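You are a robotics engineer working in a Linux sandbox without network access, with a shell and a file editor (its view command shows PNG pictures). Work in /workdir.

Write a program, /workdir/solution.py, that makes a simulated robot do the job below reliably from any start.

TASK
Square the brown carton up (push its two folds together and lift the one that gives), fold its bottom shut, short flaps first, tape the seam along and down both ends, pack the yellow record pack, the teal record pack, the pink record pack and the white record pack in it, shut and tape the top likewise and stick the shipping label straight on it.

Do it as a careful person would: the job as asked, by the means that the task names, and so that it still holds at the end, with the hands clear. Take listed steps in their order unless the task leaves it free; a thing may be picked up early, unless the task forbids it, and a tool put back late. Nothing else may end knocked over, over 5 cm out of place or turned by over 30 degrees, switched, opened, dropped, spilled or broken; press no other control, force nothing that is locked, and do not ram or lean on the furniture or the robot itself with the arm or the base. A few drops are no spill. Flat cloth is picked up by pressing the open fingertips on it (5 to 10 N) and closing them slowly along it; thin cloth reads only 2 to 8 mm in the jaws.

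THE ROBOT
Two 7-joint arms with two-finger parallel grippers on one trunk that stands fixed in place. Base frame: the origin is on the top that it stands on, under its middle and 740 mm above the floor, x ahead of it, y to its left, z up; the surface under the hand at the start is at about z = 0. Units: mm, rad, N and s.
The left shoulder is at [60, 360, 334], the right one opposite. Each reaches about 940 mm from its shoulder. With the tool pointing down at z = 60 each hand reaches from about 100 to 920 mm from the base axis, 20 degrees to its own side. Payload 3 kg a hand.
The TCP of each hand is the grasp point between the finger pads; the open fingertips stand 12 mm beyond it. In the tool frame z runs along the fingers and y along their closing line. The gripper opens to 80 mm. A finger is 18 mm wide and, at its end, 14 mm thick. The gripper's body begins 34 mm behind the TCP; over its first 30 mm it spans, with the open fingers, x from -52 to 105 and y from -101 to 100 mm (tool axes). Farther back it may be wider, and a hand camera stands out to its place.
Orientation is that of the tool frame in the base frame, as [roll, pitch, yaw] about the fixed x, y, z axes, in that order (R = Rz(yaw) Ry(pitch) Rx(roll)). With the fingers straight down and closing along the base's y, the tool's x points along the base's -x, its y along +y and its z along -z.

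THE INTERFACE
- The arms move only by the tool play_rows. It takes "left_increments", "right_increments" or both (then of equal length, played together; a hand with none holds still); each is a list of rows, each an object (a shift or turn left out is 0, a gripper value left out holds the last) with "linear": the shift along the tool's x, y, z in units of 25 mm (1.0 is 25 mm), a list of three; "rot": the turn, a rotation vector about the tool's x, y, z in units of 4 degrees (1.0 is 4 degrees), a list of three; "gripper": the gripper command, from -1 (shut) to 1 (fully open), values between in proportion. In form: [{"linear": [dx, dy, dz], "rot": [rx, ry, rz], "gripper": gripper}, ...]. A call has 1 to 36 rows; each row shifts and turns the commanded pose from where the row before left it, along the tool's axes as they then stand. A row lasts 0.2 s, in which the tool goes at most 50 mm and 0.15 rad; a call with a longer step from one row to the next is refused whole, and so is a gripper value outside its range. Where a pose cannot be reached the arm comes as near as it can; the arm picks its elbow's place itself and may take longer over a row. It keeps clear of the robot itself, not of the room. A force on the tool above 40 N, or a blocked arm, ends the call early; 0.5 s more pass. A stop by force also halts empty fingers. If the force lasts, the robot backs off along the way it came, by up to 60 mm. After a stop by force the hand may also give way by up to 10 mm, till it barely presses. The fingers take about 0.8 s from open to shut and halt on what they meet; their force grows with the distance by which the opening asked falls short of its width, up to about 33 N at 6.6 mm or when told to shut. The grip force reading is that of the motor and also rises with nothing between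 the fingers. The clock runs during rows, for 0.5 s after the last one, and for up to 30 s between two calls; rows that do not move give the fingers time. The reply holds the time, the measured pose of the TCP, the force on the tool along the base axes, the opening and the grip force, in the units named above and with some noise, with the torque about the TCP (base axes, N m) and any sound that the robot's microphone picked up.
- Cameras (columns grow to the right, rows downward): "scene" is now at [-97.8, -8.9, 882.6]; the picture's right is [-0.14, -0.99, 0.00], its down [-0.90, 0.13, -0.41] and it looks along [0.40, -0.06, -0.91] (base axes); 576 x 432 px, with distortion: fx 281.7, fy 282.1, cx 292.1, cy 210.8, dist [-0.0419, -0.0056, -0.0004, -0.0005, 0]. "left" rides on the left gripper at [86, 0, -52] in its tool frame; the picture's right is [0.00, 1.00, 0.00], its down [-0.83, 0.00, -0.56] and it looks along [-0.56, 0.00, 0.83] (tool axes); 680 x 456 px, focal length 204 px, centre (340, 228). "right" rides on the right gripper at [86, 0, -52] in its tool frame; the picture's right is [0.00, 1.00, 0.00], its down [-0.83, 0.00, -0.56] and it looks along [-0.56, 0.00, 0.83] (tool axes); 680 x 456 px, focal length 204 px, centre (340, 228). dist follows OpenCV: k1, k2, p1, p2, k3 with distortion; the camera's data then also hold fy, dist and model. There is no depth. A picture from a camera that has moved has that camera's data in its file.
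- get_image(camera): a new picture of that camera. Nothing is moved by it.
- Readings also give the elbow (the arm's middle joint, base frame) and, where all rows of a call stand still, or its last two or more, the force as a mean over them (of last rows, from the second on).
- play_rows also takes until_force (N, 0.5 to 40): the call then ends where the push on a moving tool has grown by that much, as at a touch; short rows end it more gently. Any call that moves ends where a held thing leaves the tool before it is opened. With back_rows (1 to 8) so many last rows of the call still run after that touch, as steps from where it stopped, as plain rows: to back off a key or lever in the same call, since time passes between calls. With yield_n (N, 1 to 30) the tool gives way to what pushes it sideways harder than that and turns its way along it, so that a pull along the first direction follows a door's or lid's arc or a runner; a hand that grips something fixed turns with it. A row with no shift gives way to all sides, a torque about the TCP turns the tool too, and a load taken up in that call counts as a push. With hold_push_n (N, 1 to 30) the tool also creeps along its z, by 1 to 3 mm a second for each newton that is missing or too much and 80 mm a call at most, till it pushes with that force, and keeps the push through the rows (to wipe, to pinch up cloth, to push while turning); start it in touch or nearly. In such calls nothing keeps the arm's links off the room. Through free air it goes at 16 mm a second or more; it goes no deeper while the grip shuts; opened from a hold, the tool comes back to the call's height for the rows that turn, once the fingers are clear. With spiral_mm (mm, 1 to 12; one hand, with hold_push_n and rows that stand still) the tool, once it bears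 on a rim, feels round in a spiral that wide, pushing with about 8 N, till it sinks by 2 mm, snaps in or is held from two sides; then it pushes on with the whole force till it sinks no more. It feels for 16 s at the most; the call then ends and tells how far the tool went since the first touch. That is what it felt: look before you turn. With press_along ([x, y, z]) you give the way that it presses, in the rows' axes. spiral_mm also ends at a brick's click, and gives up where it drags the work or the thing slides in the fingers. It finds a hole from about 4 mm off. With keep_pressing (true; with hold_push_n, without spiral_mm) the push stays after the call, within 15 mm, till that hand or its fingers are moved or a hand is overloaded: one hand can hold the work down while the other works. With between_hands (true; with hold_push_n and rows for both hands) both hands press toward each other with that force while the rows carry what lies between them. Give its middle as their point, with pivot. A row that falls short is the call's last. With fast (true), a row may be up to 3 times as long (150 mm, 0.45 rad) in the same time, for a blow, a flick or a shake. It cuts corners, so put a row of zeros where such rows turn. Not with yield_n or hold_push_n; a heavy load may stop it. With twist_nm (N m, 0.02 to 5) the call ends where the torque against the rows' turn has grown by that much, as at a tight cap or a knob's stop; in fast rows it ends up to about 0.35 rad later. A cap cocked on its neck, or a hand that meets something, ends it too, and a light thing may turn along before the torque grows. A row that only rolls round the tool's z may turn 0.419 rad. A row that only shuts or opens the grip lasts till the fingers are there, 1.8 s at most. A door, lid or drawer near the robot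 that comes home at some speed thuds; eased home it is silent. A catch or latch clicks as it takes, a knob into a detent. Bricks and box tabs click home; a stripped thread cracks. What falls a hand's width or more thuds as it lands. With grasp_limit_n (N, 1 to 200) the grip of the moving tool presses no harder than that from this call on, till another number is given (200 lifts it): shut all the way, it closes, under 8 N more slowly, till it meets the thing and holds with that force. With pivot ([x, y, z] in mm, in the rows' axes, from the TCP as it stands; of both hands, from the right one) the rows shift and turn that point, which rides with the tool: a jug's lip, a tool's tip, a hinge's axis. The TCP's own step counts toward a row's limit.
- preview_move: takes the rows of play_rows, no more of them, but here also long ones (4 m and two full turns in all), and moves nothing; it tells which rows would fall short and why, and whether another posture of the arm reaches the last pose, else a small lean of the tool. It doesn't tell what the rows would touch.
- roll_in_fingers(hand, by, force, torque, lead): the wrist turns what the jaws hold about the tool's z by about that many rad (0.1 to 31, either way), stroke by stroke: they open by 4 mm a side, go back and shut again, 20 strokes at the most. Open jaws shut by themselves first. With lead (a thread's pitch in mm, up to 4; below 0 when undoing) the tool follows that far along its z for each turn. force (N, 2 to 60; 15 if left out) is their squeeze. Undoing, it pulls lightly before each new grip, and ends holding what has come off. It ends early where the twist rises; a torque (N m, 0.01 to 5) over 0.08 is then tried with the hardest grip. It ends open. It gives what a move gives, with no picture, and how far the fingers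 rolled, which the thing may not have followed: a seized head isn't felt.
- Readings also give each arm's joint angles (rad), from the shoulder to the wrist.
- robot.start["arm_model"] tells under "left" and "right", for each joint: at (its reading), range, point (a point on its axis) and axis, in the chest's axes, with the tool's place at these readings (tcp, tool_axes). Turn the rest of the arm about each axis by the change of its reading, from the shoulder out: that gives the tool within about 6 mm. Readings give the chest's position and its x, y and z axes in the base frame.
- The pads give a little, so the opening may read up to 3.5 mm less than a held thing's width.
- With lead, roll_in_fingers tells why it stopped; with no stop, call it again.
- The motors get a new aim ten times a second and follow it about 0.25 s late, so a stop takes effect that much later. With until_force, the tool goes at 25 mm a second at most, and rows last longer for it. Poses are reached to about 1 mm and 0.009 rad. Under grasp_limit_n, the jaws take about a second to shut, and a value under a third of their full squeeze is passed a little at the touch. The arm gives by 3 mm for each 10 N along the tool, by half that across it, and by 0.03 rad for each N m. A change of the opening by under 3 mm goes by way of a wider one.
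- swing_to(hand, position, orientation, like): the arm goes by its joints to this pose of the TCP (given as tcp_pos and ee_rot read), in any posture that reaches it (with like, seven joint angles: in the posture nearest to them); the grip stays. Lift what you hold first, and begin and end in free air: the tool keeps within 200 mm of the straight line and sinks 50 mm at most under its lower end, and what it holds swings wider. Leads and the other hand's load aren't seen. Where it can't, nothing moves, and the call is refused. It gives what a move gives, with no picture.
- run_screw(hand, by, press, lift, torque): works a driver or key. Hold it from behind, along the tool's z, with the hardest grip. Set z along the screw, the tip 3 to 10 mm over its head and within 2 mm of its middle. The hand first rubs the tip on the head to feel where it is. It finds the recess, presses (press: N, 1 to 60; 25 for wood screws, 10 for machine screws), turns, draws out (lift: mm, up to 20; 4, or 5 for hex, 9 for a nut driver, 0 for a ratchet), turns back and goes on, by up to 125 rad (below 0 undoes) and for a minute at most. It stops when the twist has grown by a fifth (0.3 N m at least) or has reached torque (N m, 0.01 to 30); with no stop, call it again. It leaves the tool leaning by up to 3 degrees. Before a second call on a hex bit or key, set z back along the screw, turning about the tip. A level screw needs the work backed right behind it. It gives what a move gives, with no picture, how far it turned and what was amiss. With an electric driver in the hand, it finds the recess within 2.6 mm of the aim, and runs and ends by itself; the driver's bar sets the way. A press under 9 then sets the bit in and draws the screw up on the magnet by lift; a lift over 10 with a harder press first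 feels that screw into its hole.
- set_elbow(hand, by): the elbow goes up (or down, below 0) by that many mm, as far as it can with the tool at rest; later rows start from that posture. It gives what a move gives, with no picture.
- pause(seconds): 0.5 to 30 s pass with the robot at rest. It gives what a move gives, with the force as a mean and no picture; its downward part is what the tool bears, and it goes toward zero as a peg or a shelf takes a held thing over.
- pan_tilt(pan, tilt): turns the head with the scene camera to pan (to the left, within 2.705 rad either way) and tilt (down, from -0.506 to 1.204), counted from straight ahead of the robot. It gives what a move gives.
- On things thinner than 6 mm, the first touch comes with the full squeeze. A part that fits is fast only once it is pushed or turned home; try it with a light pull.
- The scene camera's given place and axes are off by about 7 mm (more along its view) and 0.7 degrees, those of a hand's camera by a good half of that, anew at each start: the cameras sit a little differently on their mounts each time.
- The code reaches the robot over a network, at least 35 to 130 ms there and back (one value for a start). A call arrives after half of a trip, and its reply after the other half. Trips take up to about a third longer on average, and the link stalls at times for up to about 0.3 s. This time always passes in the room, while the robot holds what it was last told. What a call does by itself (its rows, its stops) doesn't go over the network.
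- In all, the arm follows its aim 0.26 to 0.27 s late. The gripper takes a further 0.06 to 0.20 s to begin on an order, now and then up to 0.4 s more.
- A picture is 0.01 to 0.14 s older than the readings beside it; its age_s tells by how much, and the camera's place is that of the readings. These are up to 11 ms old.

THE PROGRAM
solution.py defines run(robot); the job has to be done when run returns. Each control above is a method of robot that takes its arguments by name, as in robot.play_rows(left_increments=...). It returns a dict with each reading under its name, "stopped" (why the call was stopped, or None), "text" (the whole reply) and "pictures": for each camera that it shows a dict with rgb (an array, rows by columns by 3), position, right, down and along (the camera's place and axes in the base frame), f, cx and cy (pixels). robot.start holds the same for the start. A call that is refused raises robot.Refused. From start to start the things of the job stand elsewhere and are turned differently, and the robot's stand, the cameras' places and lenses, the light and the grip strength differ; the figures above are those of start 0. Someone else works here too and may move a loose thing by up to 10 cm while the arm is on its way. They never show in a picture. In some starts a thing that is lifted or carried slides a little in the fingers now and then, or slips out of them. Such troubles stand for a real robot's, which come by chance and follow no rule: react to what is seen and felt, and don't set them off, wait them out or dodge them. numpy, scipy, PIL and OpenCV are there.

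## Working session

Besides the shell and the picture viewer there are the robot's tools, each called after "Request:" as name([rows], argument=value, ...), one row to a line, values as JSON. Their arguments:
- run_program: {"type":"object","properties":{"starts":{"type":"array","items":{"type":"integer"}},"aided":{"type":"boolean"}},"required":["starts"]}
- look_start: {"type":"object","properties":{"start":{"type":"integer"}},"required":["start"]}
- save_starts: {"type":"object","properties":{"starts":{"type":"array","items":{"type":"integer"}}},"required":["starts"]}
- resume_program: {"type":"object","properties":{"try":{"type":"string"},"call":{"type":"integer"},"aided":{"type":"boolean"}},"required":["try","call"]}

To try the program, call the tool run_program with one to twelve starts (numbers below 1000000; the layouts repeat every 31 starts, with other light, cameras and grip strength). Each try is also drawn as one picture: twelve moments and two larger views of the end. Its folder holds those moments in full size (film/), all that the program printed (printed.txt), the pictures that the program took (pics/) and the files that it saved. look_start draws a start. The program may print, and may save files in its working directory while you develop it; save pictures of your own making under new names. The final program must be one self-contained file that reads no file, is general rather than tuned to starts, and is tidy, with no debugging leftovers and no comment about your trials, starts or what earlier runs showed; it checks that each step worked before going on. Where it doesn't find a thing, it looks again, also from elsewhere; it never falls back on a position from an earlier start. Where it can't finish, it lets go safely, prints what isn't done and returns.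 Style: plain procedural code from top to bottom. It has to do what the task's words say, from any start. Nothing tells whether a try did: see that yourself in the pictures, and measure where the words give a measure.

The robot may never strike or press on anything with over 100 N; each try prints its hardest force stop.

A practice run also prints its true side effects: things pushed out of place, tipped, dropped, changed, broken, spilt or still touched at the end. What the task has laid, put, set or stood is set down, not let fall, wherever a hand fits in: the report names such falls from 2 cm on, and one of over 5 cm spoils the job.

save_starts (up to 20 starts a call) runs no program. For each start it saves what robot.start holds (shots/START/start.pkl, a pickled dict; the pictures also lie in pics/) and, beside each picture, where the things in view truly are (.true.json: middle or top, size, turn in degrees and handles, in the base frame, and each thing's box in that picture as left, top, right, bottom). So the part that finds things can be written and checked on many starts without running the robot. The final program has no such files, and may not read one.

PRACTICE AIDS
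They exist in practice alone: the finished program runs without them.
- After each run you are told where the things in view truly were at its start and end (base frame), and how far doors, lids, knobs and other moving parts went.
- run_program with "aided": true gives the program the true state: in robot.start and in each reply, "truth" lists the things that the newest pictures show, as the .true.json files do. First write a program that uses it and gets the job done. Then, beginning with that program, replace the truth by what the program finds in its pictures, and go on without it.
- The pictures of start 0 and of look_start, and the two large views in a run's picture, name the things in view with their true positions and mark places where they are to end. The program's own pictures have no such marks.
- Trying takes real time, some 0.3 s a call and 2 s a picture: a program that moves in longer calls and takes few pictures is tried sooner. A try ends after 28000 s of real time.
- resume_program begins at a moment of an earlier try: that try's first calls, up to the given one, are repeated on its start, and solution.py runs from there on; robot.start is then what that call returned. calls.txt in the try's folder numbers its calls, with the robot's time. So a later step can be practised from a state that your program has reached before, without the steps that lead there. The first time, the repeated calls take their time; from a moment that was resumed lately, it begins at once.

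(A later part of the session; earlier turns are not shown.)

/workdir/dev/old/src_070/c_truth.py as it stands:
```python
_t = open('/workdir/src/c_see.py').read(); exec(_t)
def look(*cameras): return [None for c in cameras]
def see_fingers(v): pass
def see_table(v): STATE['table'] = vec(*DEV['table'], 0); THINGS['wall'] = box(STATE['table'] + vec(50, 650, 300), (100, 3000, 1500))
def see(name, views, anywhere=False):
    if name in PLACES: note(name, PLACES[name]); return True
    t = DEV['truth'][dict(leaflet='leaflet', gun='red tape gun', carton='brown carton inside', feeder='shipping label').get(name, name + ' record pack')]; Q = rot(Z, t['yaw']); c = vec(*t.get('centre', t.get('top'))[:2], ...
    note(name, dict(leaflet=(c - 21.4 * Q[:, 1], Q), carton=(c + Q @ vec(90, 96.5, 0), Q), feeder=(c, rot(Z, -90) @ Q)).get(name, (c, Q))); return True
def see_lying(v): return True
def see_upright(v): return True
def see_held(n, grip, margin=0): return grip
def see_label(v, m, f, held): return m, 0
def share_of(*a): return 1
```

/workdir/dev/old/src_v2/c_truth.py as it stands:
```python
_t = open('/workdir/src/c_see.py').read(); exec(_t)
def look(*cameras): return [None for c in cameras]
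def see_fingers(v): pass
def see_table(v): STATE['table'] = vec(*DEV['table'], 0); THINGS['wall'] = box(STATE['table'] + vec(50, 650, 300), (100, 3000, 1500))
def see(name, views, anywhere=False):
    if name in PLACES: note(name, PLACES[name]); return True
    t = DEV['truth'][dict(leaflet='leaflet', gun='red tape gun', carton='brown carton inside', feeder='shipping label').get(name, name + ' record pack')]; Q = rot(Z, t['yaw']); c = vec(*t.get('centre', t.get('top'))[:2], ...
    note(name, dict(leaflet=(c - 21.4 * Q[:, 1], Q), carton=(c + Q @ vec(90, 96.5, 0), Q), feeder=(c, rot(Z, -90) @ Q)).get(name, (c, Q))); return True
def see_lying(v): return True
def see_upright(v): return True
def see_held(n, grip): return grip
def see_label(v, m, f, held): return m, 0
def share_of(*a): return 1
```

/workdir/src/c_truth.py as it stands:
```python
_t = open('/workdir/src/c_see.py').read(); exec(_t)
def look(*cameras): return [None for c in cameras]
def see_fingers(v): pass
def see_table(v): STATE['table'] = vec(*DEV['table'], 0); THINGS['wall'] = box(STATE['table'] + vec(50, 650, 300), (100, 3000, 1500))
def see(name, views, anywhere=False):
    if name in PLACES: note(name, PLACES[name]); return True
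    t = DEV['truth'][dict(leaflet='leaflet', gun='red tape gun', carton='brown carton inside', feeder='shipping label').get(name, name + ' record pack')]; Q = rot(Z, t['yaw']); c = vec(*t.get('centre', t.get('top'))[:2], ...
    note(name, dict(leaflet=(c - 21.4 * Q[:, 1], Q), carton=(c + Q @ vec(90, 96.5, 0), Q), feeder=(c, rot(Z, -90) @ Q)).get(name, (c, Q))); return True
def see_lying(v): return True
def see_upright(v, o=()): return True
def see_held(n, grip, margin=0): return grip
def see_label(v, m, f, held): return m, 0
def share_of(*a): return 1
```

```bash
cd /workdir; ls runs | tail -20; grep -E "DROP|FOUND|TRUE|RECOVERED|FAILED|PRINT|STOP" runs/074_*/log.txt | cut -c1-220
```

```text
070_start113
070_start115
070_start117
070_start57
070_start58
070_start59
070_start60
070_start61
070_start74
071_start57
072_start25
072_start26
072_start27
073_start25
074_start10
074_start13
074_start20
074_start25
074_start3
074_start7
runs/074_start10/log.txt:DROP [ 341. -548.  340.] gz [-0.9 -0.5  0. ]
runs/074_start10/log.txt:#181 348 retreat  STOP stopped (right hand): the held thing left the tool; the commanded pose is now the measured one {'heard': 'thud'}
runs/074_start10/log.txt:FAILED Trouble('stopped (right hand): the held thing left the tool; the commanded pose is now the measured one') ['run', 'retreat', 'travel', '<genexpr>', 'swing']
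runs/074_start13/log.txt:DROP [ 405. -304.  473.] gz [ 0.8 -0.6  0.2]
runs/074_start13/log.txt:TRUE #187 [423.0, -283.0, 435.0] 12.0 [307.0, 125.0, 58.0] 
runs/074_start13/log.txt:FAILED Unseen('the gun is nowhere to be seen') ['run', 'look_again', 'search']
runs/074_start20/log.txt:#172 331 put_gun_handy/lay_gun/take_gun/grasp r(139,-523,34) F(0,0,1) w22 RED(181,-509,40 y-4) STOP stopped in row 1 (right hand): the force on the tool passed its limit at 40 N (the readings are
runs/074_start20/log.txt:DROP [ 303. -478.  335.] gz [ 0.2 -1.   0.1]
runs/074_start20/log.txt:FOUND [ 204. -328.   29.] -95 
runs/074_start20/log.txt:TRUE #219 [205.0, -328.0, 29.0] -96.0 [307.0, 125.0, 58.0] fresh
runs/074_start20/log.txt:FAILED Trouble('no posture of the arms reaches there') ['run', 'put_gun_handy', 'lay_gun', 'take_gun', 'hop', 'take_best', 'take_best']
runs/074_start25/log.txt:DROP [ 218. -806.  291.] gz [-0.5  0.8  0.2]
runs/074_start25/log.txt:TRUE #201 [107.0, -914.0, 27.0] 104.0 [307.0, 125.0, 58.0] 
runs/074_start25/log.txt:FAILED Unseen('the gun is nowhere to be seen') ['run', 'look_again', 'search']
runs/074_start3/log.txt:DROP [ 375. -571.  281.] gz [-0.6 -0.1  0.8]
runs/074_start3/log.txt:TRUE #194 [408.0, -503.0, 144.0] 144.0 [307.0, 125.0, 58.0] 
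runs/074_start3/log.txt:FAILED Unseen('the gun is nowhere to be seen') ['run', 'look_again', 'search']
runs/074_start7/log.txt:DROP [ 341. -532.  356.] gz [-0.8 -0.6 -0.1]
runs/074_start7/log.txt:TRUE #205 [263.0, -494.0, 163.0] -109.0 [307.0, 125.0, 58.0] 
runs/074_start7/log.txt:FAILED Unseen('the gun is nowhere to be seen') ['run', 'look_again', 'search']
```

```bash
cd /workdir; cat dev/drop_exp.py; ls runs/074_start13 | head -30; ls runs/074_start13/film; for s in 25 3 13 7; do echo == $s; tail -12 runs/074_start$s/log.txt | cut -c1-200; done
```

```text
def drop_once(rng):
    take_gun([GUN_GRIP])
    lead=[on_seam(GUN_GRIP,*s) for s in ((230, 53, 10, 135, 21), (-60, 53, 10, 135, 21), (-122, 38, 7, 40), (-142, 5, 5))]
    goal=ranked(R,lead,alone=True)[0][1]; blocks=room()+carton(92); path=route(R,goal,blocks,0)
    t=rng.uniform(0,len(path)-1); k=int(t)
    for q in path[1:k+1]: swing(R,q,blocks)
    q=path[k]+(path[k+1]-path[k])*(t-k); swing(R,q,blocks)
    p,Q=measured(R); G=Q@GUN_GRIP[1].T
    with suppress(Trouble): go(R,tool(R,q+.25*(path[k+1]-path[k])),grip=50)
    STATE.pop('held',None); LOAD.clear(); command('pause',seconds=1.5)
    log('DROP',p.round(),'gz',G[:,2].round(1))
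def run(robot):
    keep(robot.start); DEV['n']=0
    STATE.update(robot=robot, readings=robot.start); AIM.update({hand: measured(hand) for hand in (L, R)})
    rng=np.random.default_rng(int(abs(robot.start['pictures']['scene']['rgb'].sum())))
    try:
        for s in job()[:7]: assert attempt(*s)
        put_gun_handy()
        for n in range(7):
            drop_once(rng); retreat()
            try: look_again(); log('FOUND',PLACES['gun'][0].round(),'%.0f'%azimuth(PLACES['gun'][1][:,0]),'FLIP'*int(PLACES['gun'][1][2,2]<0))
            finally: t=DEV['truth']['red tape gun']; log('TRUE #%d'%DEV['n'],t['centre'],t['yaw'],t['size'],'fresh' if 'red tape gun' in DEV['fresh'] else '')
            put_gun_handy(); log('RECOVERED')
    except Exception as e: log('FAILED',repr(e),[l.split()[-1] for l in traceback.format_exc().split('\n') if 'File' in l])
    look(SCENE)
calls.txt
film
film.png
log.txt
pics
printed.txt
rec_001.pkl
rec_002.pkl
rec_003.pkl
rec_009.pkl
rec_012.pkl
rec_013.pkl
rec_019.pkl
rec_021.pkl
rec_026.pkl
rec_031.pkl
rec_037.pkl
rec_039.pkl
rec_044.pkl
rec_049.pkl
rec_055.pkl
rec_057.pkl
rec_062.pkl
rec_067.pkl
rec_070.pkl
rec_072.pkl
rec_078.pkl
rec_083.pkl
rec_084.pkl
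rec_093.pkl
00_0s.png
01_14s.png
02_66s.png
03_101s.png
04_131s.png
05_160s.png
06_198s.png
07_227s.png
08_261s.png
09_337s.png
10_376s.png
11_423s.png
== 25
    see#189 carton [306.  44.] -88 sh27 [-4. -6. -2.  4. 51.  0. -2.]
    see#192 gun [ 162. -844.] -180 sh12 [-138. -664. -180.]
    see#192 gun [ 143. -819.] -104 sh10 [-157. -639. -104.]
    see#195 gun [ 107. -856.] 48 sh12 [-193. -676.   48.]
    see#195 gun [ 119. -859.] 96 sh17 [-181. -679.   96.]
    see#198 gun [ 119. -853.] 77 sh20 [-181. -673.   77.]
    see#198 gun [ 116. -856.] 102 sh18 [-184. -676.  102.]
    see#201 gun [ 150. -816.] 129 sh21 [-150. -636.  129.]
    see#201 gun [ 143. -817.] 150 sh21 [-157. -637.  150.]
  COST inf look_again/search/from_above/hop
TRUE #201 [107.0, -914.0, 27.0] 104.0 [307.0, 125.0, 58.0] 
FAILED Unseen('the gun is nowhere to be seen') ['run', 'look_again', 'search']
== 3
    see#182 carton [305.  43.] -88 sh30 [-5. -7. -2.  5. 51.  0. -2.]
    see#185 gun [ 443. -416.] 166 sh13 [ 143. -236.  166.]
    see#185 gun [ 408. -453.] 108 sh12 [ 108. -273.  108.]
    see#188 gun [ 393. -515.] 140 sh11 [  93. -335.  140.]
    see#188 gun [ 486. -819.] 99 sh13 [ 186. -639.   99.]
    see#191 gun [ 437. -553.] 146 sh13 [ 137. -373.  146.]
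    see#191 gun [ 431. -561.] 157 sh13 [ 131. -381.  157.]
    see#194 gun [ 423. -642.] 125 sh22 [ 123. -462.  125.]
    see#194 gun [ 418. -647.] 145 sh19 [ 118. -467.  145.]
  COST inf look_again/search/from_above/hop
TRUE #194 [408.0, -503.0, 144.0] 144.0 [307.0, 125.0, 58.0] 
FAILED Unseen('the gun is nowhere to be seen') ['run', 'look_again', 'search']
== 13
    see#178 gun [ 559. -199.] 172 sh17 [259. -19. 172.]
    see#178 gun [ 526. -242.] 112 sh10 [226. -62. 112.]
#179 355 look_again/search/from_above/hop LEAFLET(554,-105,133 y-90)  
    see#181 gun [ 404. -830.] 138 sh14 [ 104. -650.  138.]
    see#181 gun [ 328. -850.] 70 sh14 [  28. -670.   70.]
    see#184 gun [ 591. -663.] 145 sh18 [ 291. -483.  145.]
    see#184 gun [ 559. -675.] 97 sh14 [ 259. -495.   97.]
    see#187 gun [ 572. -662.] 146 sh16 [ 272. -482.  146.]
    see#187 gun [ 573. -662.] 108 sh18 [ 273. -482.  108.]
  COST inf look_again/search/from_above/hop
TRUE #187 [423.0, -283.0, 435.0] 12.0 [307.0, 125.0, 58.0] 
FAILED Unseen('the gun is nowhere to be seen') ['run', 'look_again', 'search']
== 7
    see#191 carton [269.  44.] -88 sh29 [-5. -6. -2.  4. 51. -1. -1.]
    see#194 gun [ 485. -567.] 5 sh21 [ 185. -387.    5.]
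    see#194 gun [ 490. -599.] 6 sh20 [ 190. -419.    6.]
    see#198 gun [ 483. -565.] 6 sh22 [ 183. -385.    6.]
    see#198 gun [ 487. -601.] 6 sh23 [ 187. -421.    6.]
    see#202 gun [ 298. -605.] 177 sh10 [  -2. -425. -183.]
    see#202 gun [ 305. -597.] -167 sh12 [   5. -417. -167.]
    see#205 gun [ 318. -841.] -46 sh15 [  18. -661.  -46.]
    see#205 gun [ 290. -855.] -57 sh15 [ -10. -675.  -57.]
  COST inf look_again/search/from_above/hop
TRUE #205 [263.0, -494.0, 163.0] -109.0 [307.0, 125.0, 58.0] 
FAILED Unseen('the gun is nowhere to be seen') ['run', 'look_again', 'search']
```

```bash
cd /workdir; wc src/*.py; grep -n "^def " src/d_job.py
```

```text
  284  1334 10155 src/a_base.py
  317  2187 15839 src/b_arm.py
  438  2981 22241 src/c_see.py
   13   120   931 src/c_truth.py
  958  5835 41273 src/d_job.py
   78   690  5363 src/z_dev.py
 2088 13147 95802 total
3:def from_above(y, work):
9:def search(name):
21:def stayed(name, *cameras):
30:def survey():
49:def corner():
55:def carton(flaps, wide=190):
72:def holding(origin, axes, grip):
76:def grasp(name, thinnest, thickest):
86:def let_go(place, opening):
93:def take_pack(name, plan, work=()):
115:def stand_pack(name, centre, grip):
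126:def free_spot(name):
145:def park(name):
172:def left_fold():
178:def squaring_place():
183:def dragging(fold, u):
205:def drag():
228:def at_folds(crease, u, angle, push, rise=0, tilt=None):
239:def square():
282:def at_walls(centre, u, roll, lean, half):
290:def turning_place(height, reach):
296:def working_place():
300:def carry(plan, see_it):
329:def stand_up():
347:def turn_over():
368:def on_flap(hinge, out, angle, radius, off):
374:def at_short_flaps(rim, u, angle, off=0, radius=59):
380:def on_short_flaps(rim, u, up):
385:def from_the_right(u, ahead, lean, roll):
389:def at_far_flap(rim, u, angle, off=0, up=0):
395:def behind_wall(rim, u, off=0, up=0):
400:def at_near_flap(rim, u, angle, off=0, up=0):
411:def astride(rim, u, angle, off=0, up=0):
420:def beside_seam(rim, u, up):
425:def on_carton(alongs, beyonds, ups):
431:def top_up(rim):
435:def shutting(rim, u):
462:def flaps_after():
469:def shut():
494:def in_long_flaps(rim, u, angle, off=0, up=0):
501:def splay():
526:def into_slot(slot, lean, grip=PACK_GRIP):
535:def stow(name, slot, lean):
555:def check_pack(name, slot):
566:def on_handle(along, up, pitch, spin=0):
579:def hold_gun(grip):
584:def cramped(place):
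589:def over_gun(place, up, grip):
597:def take_gun(grips, lift=100, **options):
621:def handy_place():
627:def turn_gun_over():
647:def lay_gun(place):
669:def put_gun_handy():
673:def put_gun_back():
677:def put_gun_aside():
682:def on_seam(grip, along, up, lean, beyond=0, roll=0):
690:def tape():
732:def taped():
738:def seal():
750:def at_label(middle, free, back, up, slope=38):
756:def on_label(middle, free, along, across, up=0, lean=26):
763:def take_label():
790:def label_place():
795:def laying(off=0, askew=0):
807:def stroke(place, across, *alongs):
817:def lay_label():
847:def label_seen():
857:def wipe_label():
871:def retreat():
896:def look_again():
911:def job():
931:def attempt(what, step, arguments):
947:def run(robot):
```

View /workdir/runs/074_start13/film/11_423s.png

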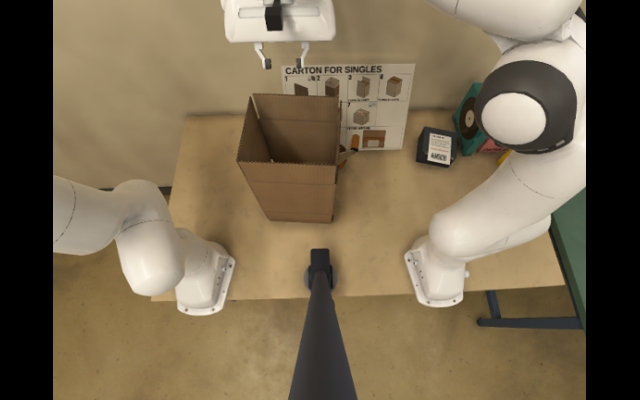

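```bash
cd /workdir; sed -n 1,92p src/d_job.py; sed -n 560,750p src/d_job.py; sed -n 868,960p src/d_job.py
```

```text
# ---------------------------------------------------------------- looking round

def from_above(y, work):
    """A picture of the table from the right hand, held so far to the left of the robot."""
    hop(R, [viewing(vec(310, y, 600 if 'rim' in STATE and y > -300 else 415), vec(270, y, 0), -X)], work=work)
    return look(R)


def search(name):
    """Looks for a thing all over the table, from one place after another."""
    last = PLACES[name][0][1] if name in PLACES else 0
    for y in sorted((-640, -400, -170, 60, 220), key=lambda y: abs(y - last)):
        try:
            return see(name, from_above(y, carton(92, 350) + [box((400, -200, 100), (600, 1400, 200))]) + look(SCENE),
                       anywhere=True)
        except Trouble:
            continue
    raise Unseen('the %s is nowhere to be seen' % name)


def stayed(name, *cameras):
    """Looks at a thing again, searches for it if it is gone, and tells whether it has stayed in place."""
    try:
        return see(name, look(*cameras))
    except Unseen:
        search(name)
        return False


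def survey():
    """Finds everything on the table."""
    views = look(L, R, SCENE)
    if not MOUNTS['error'].any():
        see_fingers(views[0])
        see_fingers(views[1])
    see_table(views)
    unknown = [box((400, -200, 100), (600, 1400, 200)), box((600, -200, 135), (300, 1400, 270))]
    travel(L, ASIDE[L], unknown)
    views += from_above(-170, unknown) + from_above(-640, unknown) + look(SCENE)
    for name in SHAPES:
        try:
            see(name, views if name == 'leaflet' else views[3:], anywhere=True)
        except Unseen:
            search(name)
    see_table(views)
    STATE['gun place'] = PLACES['gun']


def corner():
    """The leaflet's near left corner."""
    middle, axes = PLACES['leaflet']
    return middle + axes @ vec(-210, -75, 0) + max(0, 190 * axes[1, 1]) * Y


def carton(flaps, wide=190):
    """Boxes round the carton, once it is square.  Where it is upright, its flaps stand so high."""
    if 'rim' in STATE:
        rim, u = STATE['rim']
        return [box((*rim[:2], (rim[2] + flaps) / 2), (220, wide, rim[2] + flaps), frame(Z, u))]
    if 'lying' in STATE:
        return [box(STATE['lying'][0], (230, 394, 188), frame(Z, STATE['lying'][1]))]
    return []


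# ---------------------------------------------------------------- making room
# A grip is the tool's pose in the frame of the thing that it holds.

PARK_GRIP = 80 * Z, frame(-Z, X)
PACK_BALLS = np.array([(x, 0, z, 24) for x in (-74, -25, 25, 74) for z in (10, 60, 110, 154)])


def holding(origin, axes, grip):
    return origin + axes @ grip[0], axes @ grip[1]


def grasp(name, thinnest, thickest):
    """Shuts the right hand, and tells whether the thing is between its fingers."""
    go(R, grip=0, retries=1)
    if thinnest < width(R) < thickest:
        (origin, axes), (p, tool_axes) = PLACES[name], measured(R)
        STATE['held'] = name, ((p - origin) @ axes, axes.T @ tool_axes)
        del THINGS[name]
    return 'held' in STATE


def let_go(place, opening):
    """Opens the right hand on the thing that it has set down at this place."""
    go(R, grip=opening, rest=2)
    del LOAD[R]
    note(STATE.pop('held')[0], place)


        raise Unseen('the %s pack does not show in the carton' % name)


# ---------------------------------------------------------------- taping
# The gun's x runs along its handle toward the roller, and its z along the roll's axis.

def on_handle(along, up, pitch, spin=0):
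    """A grip on the gun's handle, with the fingers pitched toward the roller."""
    return vec(along, -17, up), rot(Y, -pitch) @ frame(-Z, X) @ rot(Z, spin)


GUN_GRIP = on_handle(-42, 7, 33)
CARRYING_GRIPS = GUN_GRIP, on_handle(-42, 2, 10), on_handle(-42, 2, -15, 180)
TAIL_GRIPS = on_handle(-136, 0, 180), on_handle(-136, 0, 180, 180), on_handle(-136, 0, 155, 180)
ROLLER = vec(141, -51, 0)
GUN_BALLS = np.array([(138, -48, 15, 20), (138, -48, -15, 20), (105, -30, 0, 32), (-90, -17, 0, 20), (-140, -17, 0, 20)]
                     + [(36 + 26 * cos(a), 9 + 26 * sin(a), 0, 33) for a in range(0, 360, 60)])


def hold_gun(grip):
    STATE['held'] = 'gun', grip
    LOAD[R] = np.column_stack([(GUN_BALLS[:, :3] - grip[0]) @ grip[1], GUN_BALLS[:, 3]])


def cramped(place):
    """By how much the gun's handle lies too close to the base of the right arm."""
    return np.clip(235 - length((holding(*place, GUN_GRIP)[0] - SHOULDER[R])[:2]), 0, 38)


def over_gun(place, up, grip):
    """The hand's pose over the gun; it leans and keeps away from the arm's own base where the gun lies close to it."""
    (p, axes), close = holding(*place, grip), cramped(place) / 40
    away = place[1][:, 1] * np.sign(place[1][:, 1] @ (p - SHOULDER[R]))
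    outward = rot(np.cross(Z, away), 22 * close)
    return p + outward @ (up * Z + 0.6 * close * max(up - 30, 0) * away), outward @ axes


def take_gun(grips, lift=100, **options):
    """Lifts the tape gun with the one of these grips that suits the arm best."""
    def way(grip, *ups):
        return [over_gun(PLACES['gun'], up, grip) for up in ups]

    def clear(p, axes):
        return gap(p + BODY[:AT_FOREARM, 1:4] @ axes.T, BODY[:AT_FOREARM, 4], *carton(92)).min() > 5

    for _ in range(5):
        choices = [(grip, top) for grip in grips for top in (70, 55) if clear(*way(grip, 0)[0])]
        grip, _ = choices[hop(R, *(way(*choice, 30, 0, 30, lift) for choice in choices), work=carton(60))]
        go(R, grip=50)
        if not stayed('gun', R):
            continue
        go(R, *way(grip, 35))
        settle(R)
        go(R, *way(grip, 0), stride=12, retries=1)
        if grasp('gun', 15, 30):
            hold_gun((STATE['held'][1][0] * (X + Z) + grip[0] * Y, grip[1]))
            return go(R, *way(grip, 30, lift), stride=25, **options)
        go(R, *way(grip, 70), grip=50)
    raise Trouble('the tape gun cannot be gripped')


def handy_place():
    """Where the gun lay at first, or farther from the arm's base if need be."""
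    origin, axes = STATE['gun place']
    return origin - 2 * cramped((origin, axes)) * Y, axes


def turn_gun_over():
    """Lifts the gun by its tail, which swivels in a light grip till the gun hangs, and lays it on its other side."""
    def way(origin, axes):
        nose = origin + axes @ vec(150, -17, 0)
        return [(nose + up * Z - 286 * axes @ rot(Y, slope) @ X, axes @ on_handle(0, 0, pitch, spin)[1])
                for slope, up, pitch in ((65, 30, 30), (65, 0, 30), (45, 0, 20), (25, 0, 10), (0, 1, 0), (0, 80, 0))]

    take_gun(TAIL_GRIPS, 310, grasp_limit_n=9)
    spin = 0 if STATE['held'][1][1][1, 1] < 0 else 180
    go(R, (AIM[R][0], frame(-Z, AIM[R][1][:, 0])), rest=3)
    go(R, grip=0, rest=3, grasp_limit_n=200)
    hold_gun(on_handle(-136, 0, 95, spin))
    origin, axes = handy_place()
    places = [(vec(origin[0], min(origin[1], -640), 29), rot(Z, turn) @ axes) for turn in (0, 180)]
    place = places[hop(R, *(way(*place) for place in places), work=carton(92))]
    go(R, *way(*place)[:-1], stride=12, rest=2, retries=1)
    let_go(place, 50)
    shift(R, 80 * Z)


def lay_gun(place):
    """Lays the tape gun down at this place, unless it lies there already."""
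    def way(grip):
        return [over_gun(place, up, grip) for up in (70, 30, 0, 30, 70)]

    if R not in LOAD:
        if steps(place, PLACES['gun'], 15, 0.3) == 1:
            return
        if PLACES['gun'][1][2, 2] < 0:
            turn_gun_over()
        costs = [ranked(R, way(grip))[0][0] for grip in CARRYING_GRIPS]
        take_gun([grip for grip, cost in zip(CARRYING_GRIPS, costs) if cost < min(costs) + 0.3])
    grip = STATE['held'][1]
    hop(R, way(grip), work=carton(92))
    go(R, over_gun(place, 25, see_held('gun', grip)), stride=15)
    if not feel({R: -35 * Z}, 2.5, 1):
        raise Trouble('the tape gun does not meet the table')
    let_go(place, 50)
    go(R, *way(grip)[3:], stride=20)
    see('gun', look(R))


def put_gun_handy():
    lay_gun(handy_place())


def put_gun_back():
    lay_gun(STATE['gun place'])


def put_gun_aside():
    """Lays the gun in the table's corner, because the hand needs its place to get at the label."""
    lay_gun((STATE['table'] + vec(-180, 75, 29), np.eye(3)))


def on_seam(grip, along, up, lean, beyond=0, roll=0):
    """The hand's pose with the roller's axis at this place over the seam, the gun leaning ahead by lean."""
    rim, u = STATE['rim']
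    far = np.cross(Z, u)
    axes = rot(u, roll) @ frame(far, -Z * cos(lean) - u * sin(lean))
    return holding(rim + along * u + beyond * far + (up + 2) * Z - axes @ ROLLER, axes, grip)


def tape():
    """Rolls tape up the left end, along the seam and down the right end, while the left hand holds the flaps."""
    def way(*stages):
        return [on_seam(grip, *stage) for stage in stages]

    see_upright(look(L, R, SCENE))
    grip = GUN_GRIP
    take_gun([grip])
    lead = way((230, 53, 10, 135, 21), (-60, 53, 10, 135, 21), (-122, 38, 7, 40), (-142, 5, 5), (-140, -60, 2))
    begun = lead + way((-118, -60, 2), (-118, 10, 2), (-88, 10, 0))
    whole = begun + way((70, 10, 51), (121, 10, 51), (121, -62, 51), (121, -62, 41), (170, 0, 45))
    traced = trace(R, postures(R, lead[0]), whole)
    costs = strain(R, traced, alone=True) + strain(R, trace(R, traced[0], begun))
    take_best([(cost, {R: q}, None) for cost, q in zip(costs, traced[0])], carton(2))
    go(R, *lead[1:], stride=30, rest=2)
    weight = -force(R)[2]
    grip = see_held(*STATE['held'])
    HEARD.clear()
    go(R, *way((-128, -60, 2)), stride=8)
    go(R, *way((-110, -60, 2)), stride=2, rest=2)
    go(R, *way((-110, -3, 2), (-110, 5, 2), (-107, 10, 2), (-97, 10, 2), (-88, 9, 0)), stride=4, rest=2, retries=1)
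    if 'rip' not in HEARD:
        raise Trouble('the tape does not come off the roll')
    rim, u = STATE['rim']
    go(L, astride(rim, u, 90, 12), beside_seam(rim, u, 12), stride=10)
    go(L, beside_seam(rim, u, -2), stride=2, rest=2, retries=1)
    bear_down(L, 10)
    go(R, *way((-20, 8, 22)), stride=10, rest=2, retries=1)
    lower = bear_down(R, 5, weight)
    go(R, *[moved(pose, lower) for pose in way((70, 7, 51), (105, 7, 51))], stride=10, retries=1)
    go(R, *way((113, 7, 51), (122, 5, 51), (126, -2, 51), (124, -10, 51), (116, -12, 51), (116, -62, 51)), stride=4)
    for along, lean in [(116, lean) for lean in range(47, 38, -2)] + [(113, lean) for lean in range(40, 51, 2)]:
        go(R, *way((along, -62, lean)), stride=2, rest=2)
        if 'snap' in HEARD:
            break
    else:
        raise Trouble('the tape is not cut')
    go(R, *way((135, -60, 45), (170, 0, 45)), stride=15)
    go(L, beside_seam(rim, u, 20), beside_seam(rim - 60 * u, u, 70))
    travel(L, ASIDE[L], carton(2))


def taped():
    views = look(R, SCENE)
    see_upright(views)
    return share_of('orange', views[1:], on_carton(range(-100, 101, 10), (-5, 5), [2])) > 0.7


def seal():
    if min(STATE['flaps']) < 90 or not taped():
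        put_gun_handy()
        shut()
        tape()
        if not taped():
            raise Trouble('the tape does not cover the seam')


# ---------------------------------------------------------------- labelling
# A label's place is its middle and the direction from there to the end by which it is taken.

def at_label(middle, free, back, up, slope=38):

# ---------------------------------------------------------------- the job

def retreat():
    """Draws the hands back, and sets down what the right one holds."""
    if 'held' in STATE and width(R) < 10:
        del STATE['held'], LOAD[R]
    for hand in (R, L):
        with suppress(Trouble):
            if hand == R and 'held' in STATE and STATE['held'][0] in PACKS:
                shift(R, max((500 if 'rim' in STATE else 390) - AIM[R][0][2], 1) * Z, stride=15, retries=1)
            elif AIM[hand][0][2] < 420:
                shift(hand, 40 * Z - 40 * AIM[hand][1][:, 2], stride=10, retries=1)
    with suppress(Trouble):
        travel(L, ASIDE[L], carton(92, 350))
    if 'held' in STATE and STATE['held'][0] == 'gun':
        put_gun_handy()
    elif 'held' in STATE:
        name, grip = STATE['held']
        centre, axes = PLACES[name]
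        way = [holding(centre + up * Z, axes, grip) for up in (245, 30)]
        hop(R, way, work=carton(92, 350))
        go(R, way[1])
        stand_pack(name, centre, PACK_GRIP if 'rim' in STATE else PARK_GRIP)
    for hand in (R, L):
        travel(hand, ASIDE[hand], carton(92, 350))


def look_again():
    """Finds anew what a mishap may have moved."""
    with suppress(Trouble):
        if 'rim' in STATE:
            sprung = [flaps for flaps in flaps_after().values() if flaps[0] < 90]
            if STATE['flaps'] > sprung[-1] and not taped():
                STATE['flaps'] = sprung[-1]
            see_upright(look(SCENE), [flaps for flaps in sprung if flaps > STATE['flaps']][:1])
        elif 'lying' in STATE:
            see_lying(look(SCENE))
    for name in BOUNDS:
        if name in PLACES and name not in THINGS:
            search(name)


def job():
    """(what, step, arguments) for each step, in their order."""
    todo = [('finding the things', survey, ())]
    todo += [('standing the %s pack aside' % name, park, (name,)) for name in reversed(PACKS)]
    todo += [('squaring the carton up', square, ()),
             ('standing it up', stand_up, ()),
             ('shutting and taping the bottom', seal, ()),
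             ('laying the tape gun down', put_gun_handy, ()),
             ('turning the carton over', turn_over, ()),
             ('opening the top', splay, ())]
    for name, (slot, lean) in zip(PACKS, SLOTS):
        todo += [('packing the %s pack' % name, stow, (name, slot, lean)), ('checking it', check_pack, (name, slot))]
    return todo + [('shutting and taping the top', seal, ()),
                   ('laying the tape gun aside', put_gun_aside, ()),
                   ('taking the label', take_label, ()),
                   ('laying it on the carton', lay_label, ()),
                   ('wiping it down', wipe_label, ()),
                   ('putting the tape gun back', put_gun_back, ())]


def attempt(what, step, arguments):
    """Does a step, with a fresh look after each mishap, and tells whether it worked."""
    troubles = Trouble, STATE['robot'].Refused
    for again in range(4):
        try:
            if again:
                look_again()
            step(*arguments)
            return True
        except troubles as trouble:
            print('Trouble in %s: %s' % (what, trouble))
        with suppress(*troubles):
            retreat()
    return False


def run(robot):
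    STATE.update(robot=robot, readings=robot.start)
    AIM.update({hand: measured(hand) for hand in (L, R)})
    todo, undone = job(), []
    for k, (what, step, arguments) in enumerate(todo):
        if attempt(what, step, arguments):
            continue
        if step is not put_gun_aside or LOAD:
            undone = [what for what, _, _ in todo[k:]]
            break
    if undone:
        print('Not done:', '; '.join(undone))
```

```bash
cd /workdir/dev; cat all.sh; cat mk.sh; (time ./all.sh 0-24) > /tmp/all.txt 2>&1; tail -60 /tmp/all.txt | cut -c1-220
```

```text
#!/bin/bash
# all.sh a-b [starts]: offline check of job steps a..b (0 survey,1-4 park,5 square,6 stand,7 seal,8 gun,9 turn,10 splay,11-18 stow+check,19 seal,20 gun,21 label,22 check)
cd /workdir/dev; export OMP_NUM_THREADS=1; r=$1; shift; S=(${@:-$(seq 0 25)}); h=$((${#S[@]}/2))
python3 off2.py $r ${S[@]:0:$h} > /tmp/o1.txt 2>&1 & python3 off2.py $r ${S[@]:$h} > /tmp/o2.txt 2>&1; wait; cat /tmp/o1.txt /tmp/o2.txt | cut -c1-260
#!/bin/bash
# mk.sh truth|see|final [extra file]
cd /workdir/src
case $1 in truth) cat a_base.py b_arm.py c_truth.py d_job.py z_dev.py $2;; see) cat a_base.py b_arm.py c_see.py d_job.py z_dev.py $2;; final) cat a_base.py b_arm.py c_see.py d_job.py;; esac > ../solution.py
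python3 -m py_compile ../solution.py && wc -l ../solution.py
Still running in the background as job /tmp/bash_jobs.1000/79a827019526 (pid 14248).
```

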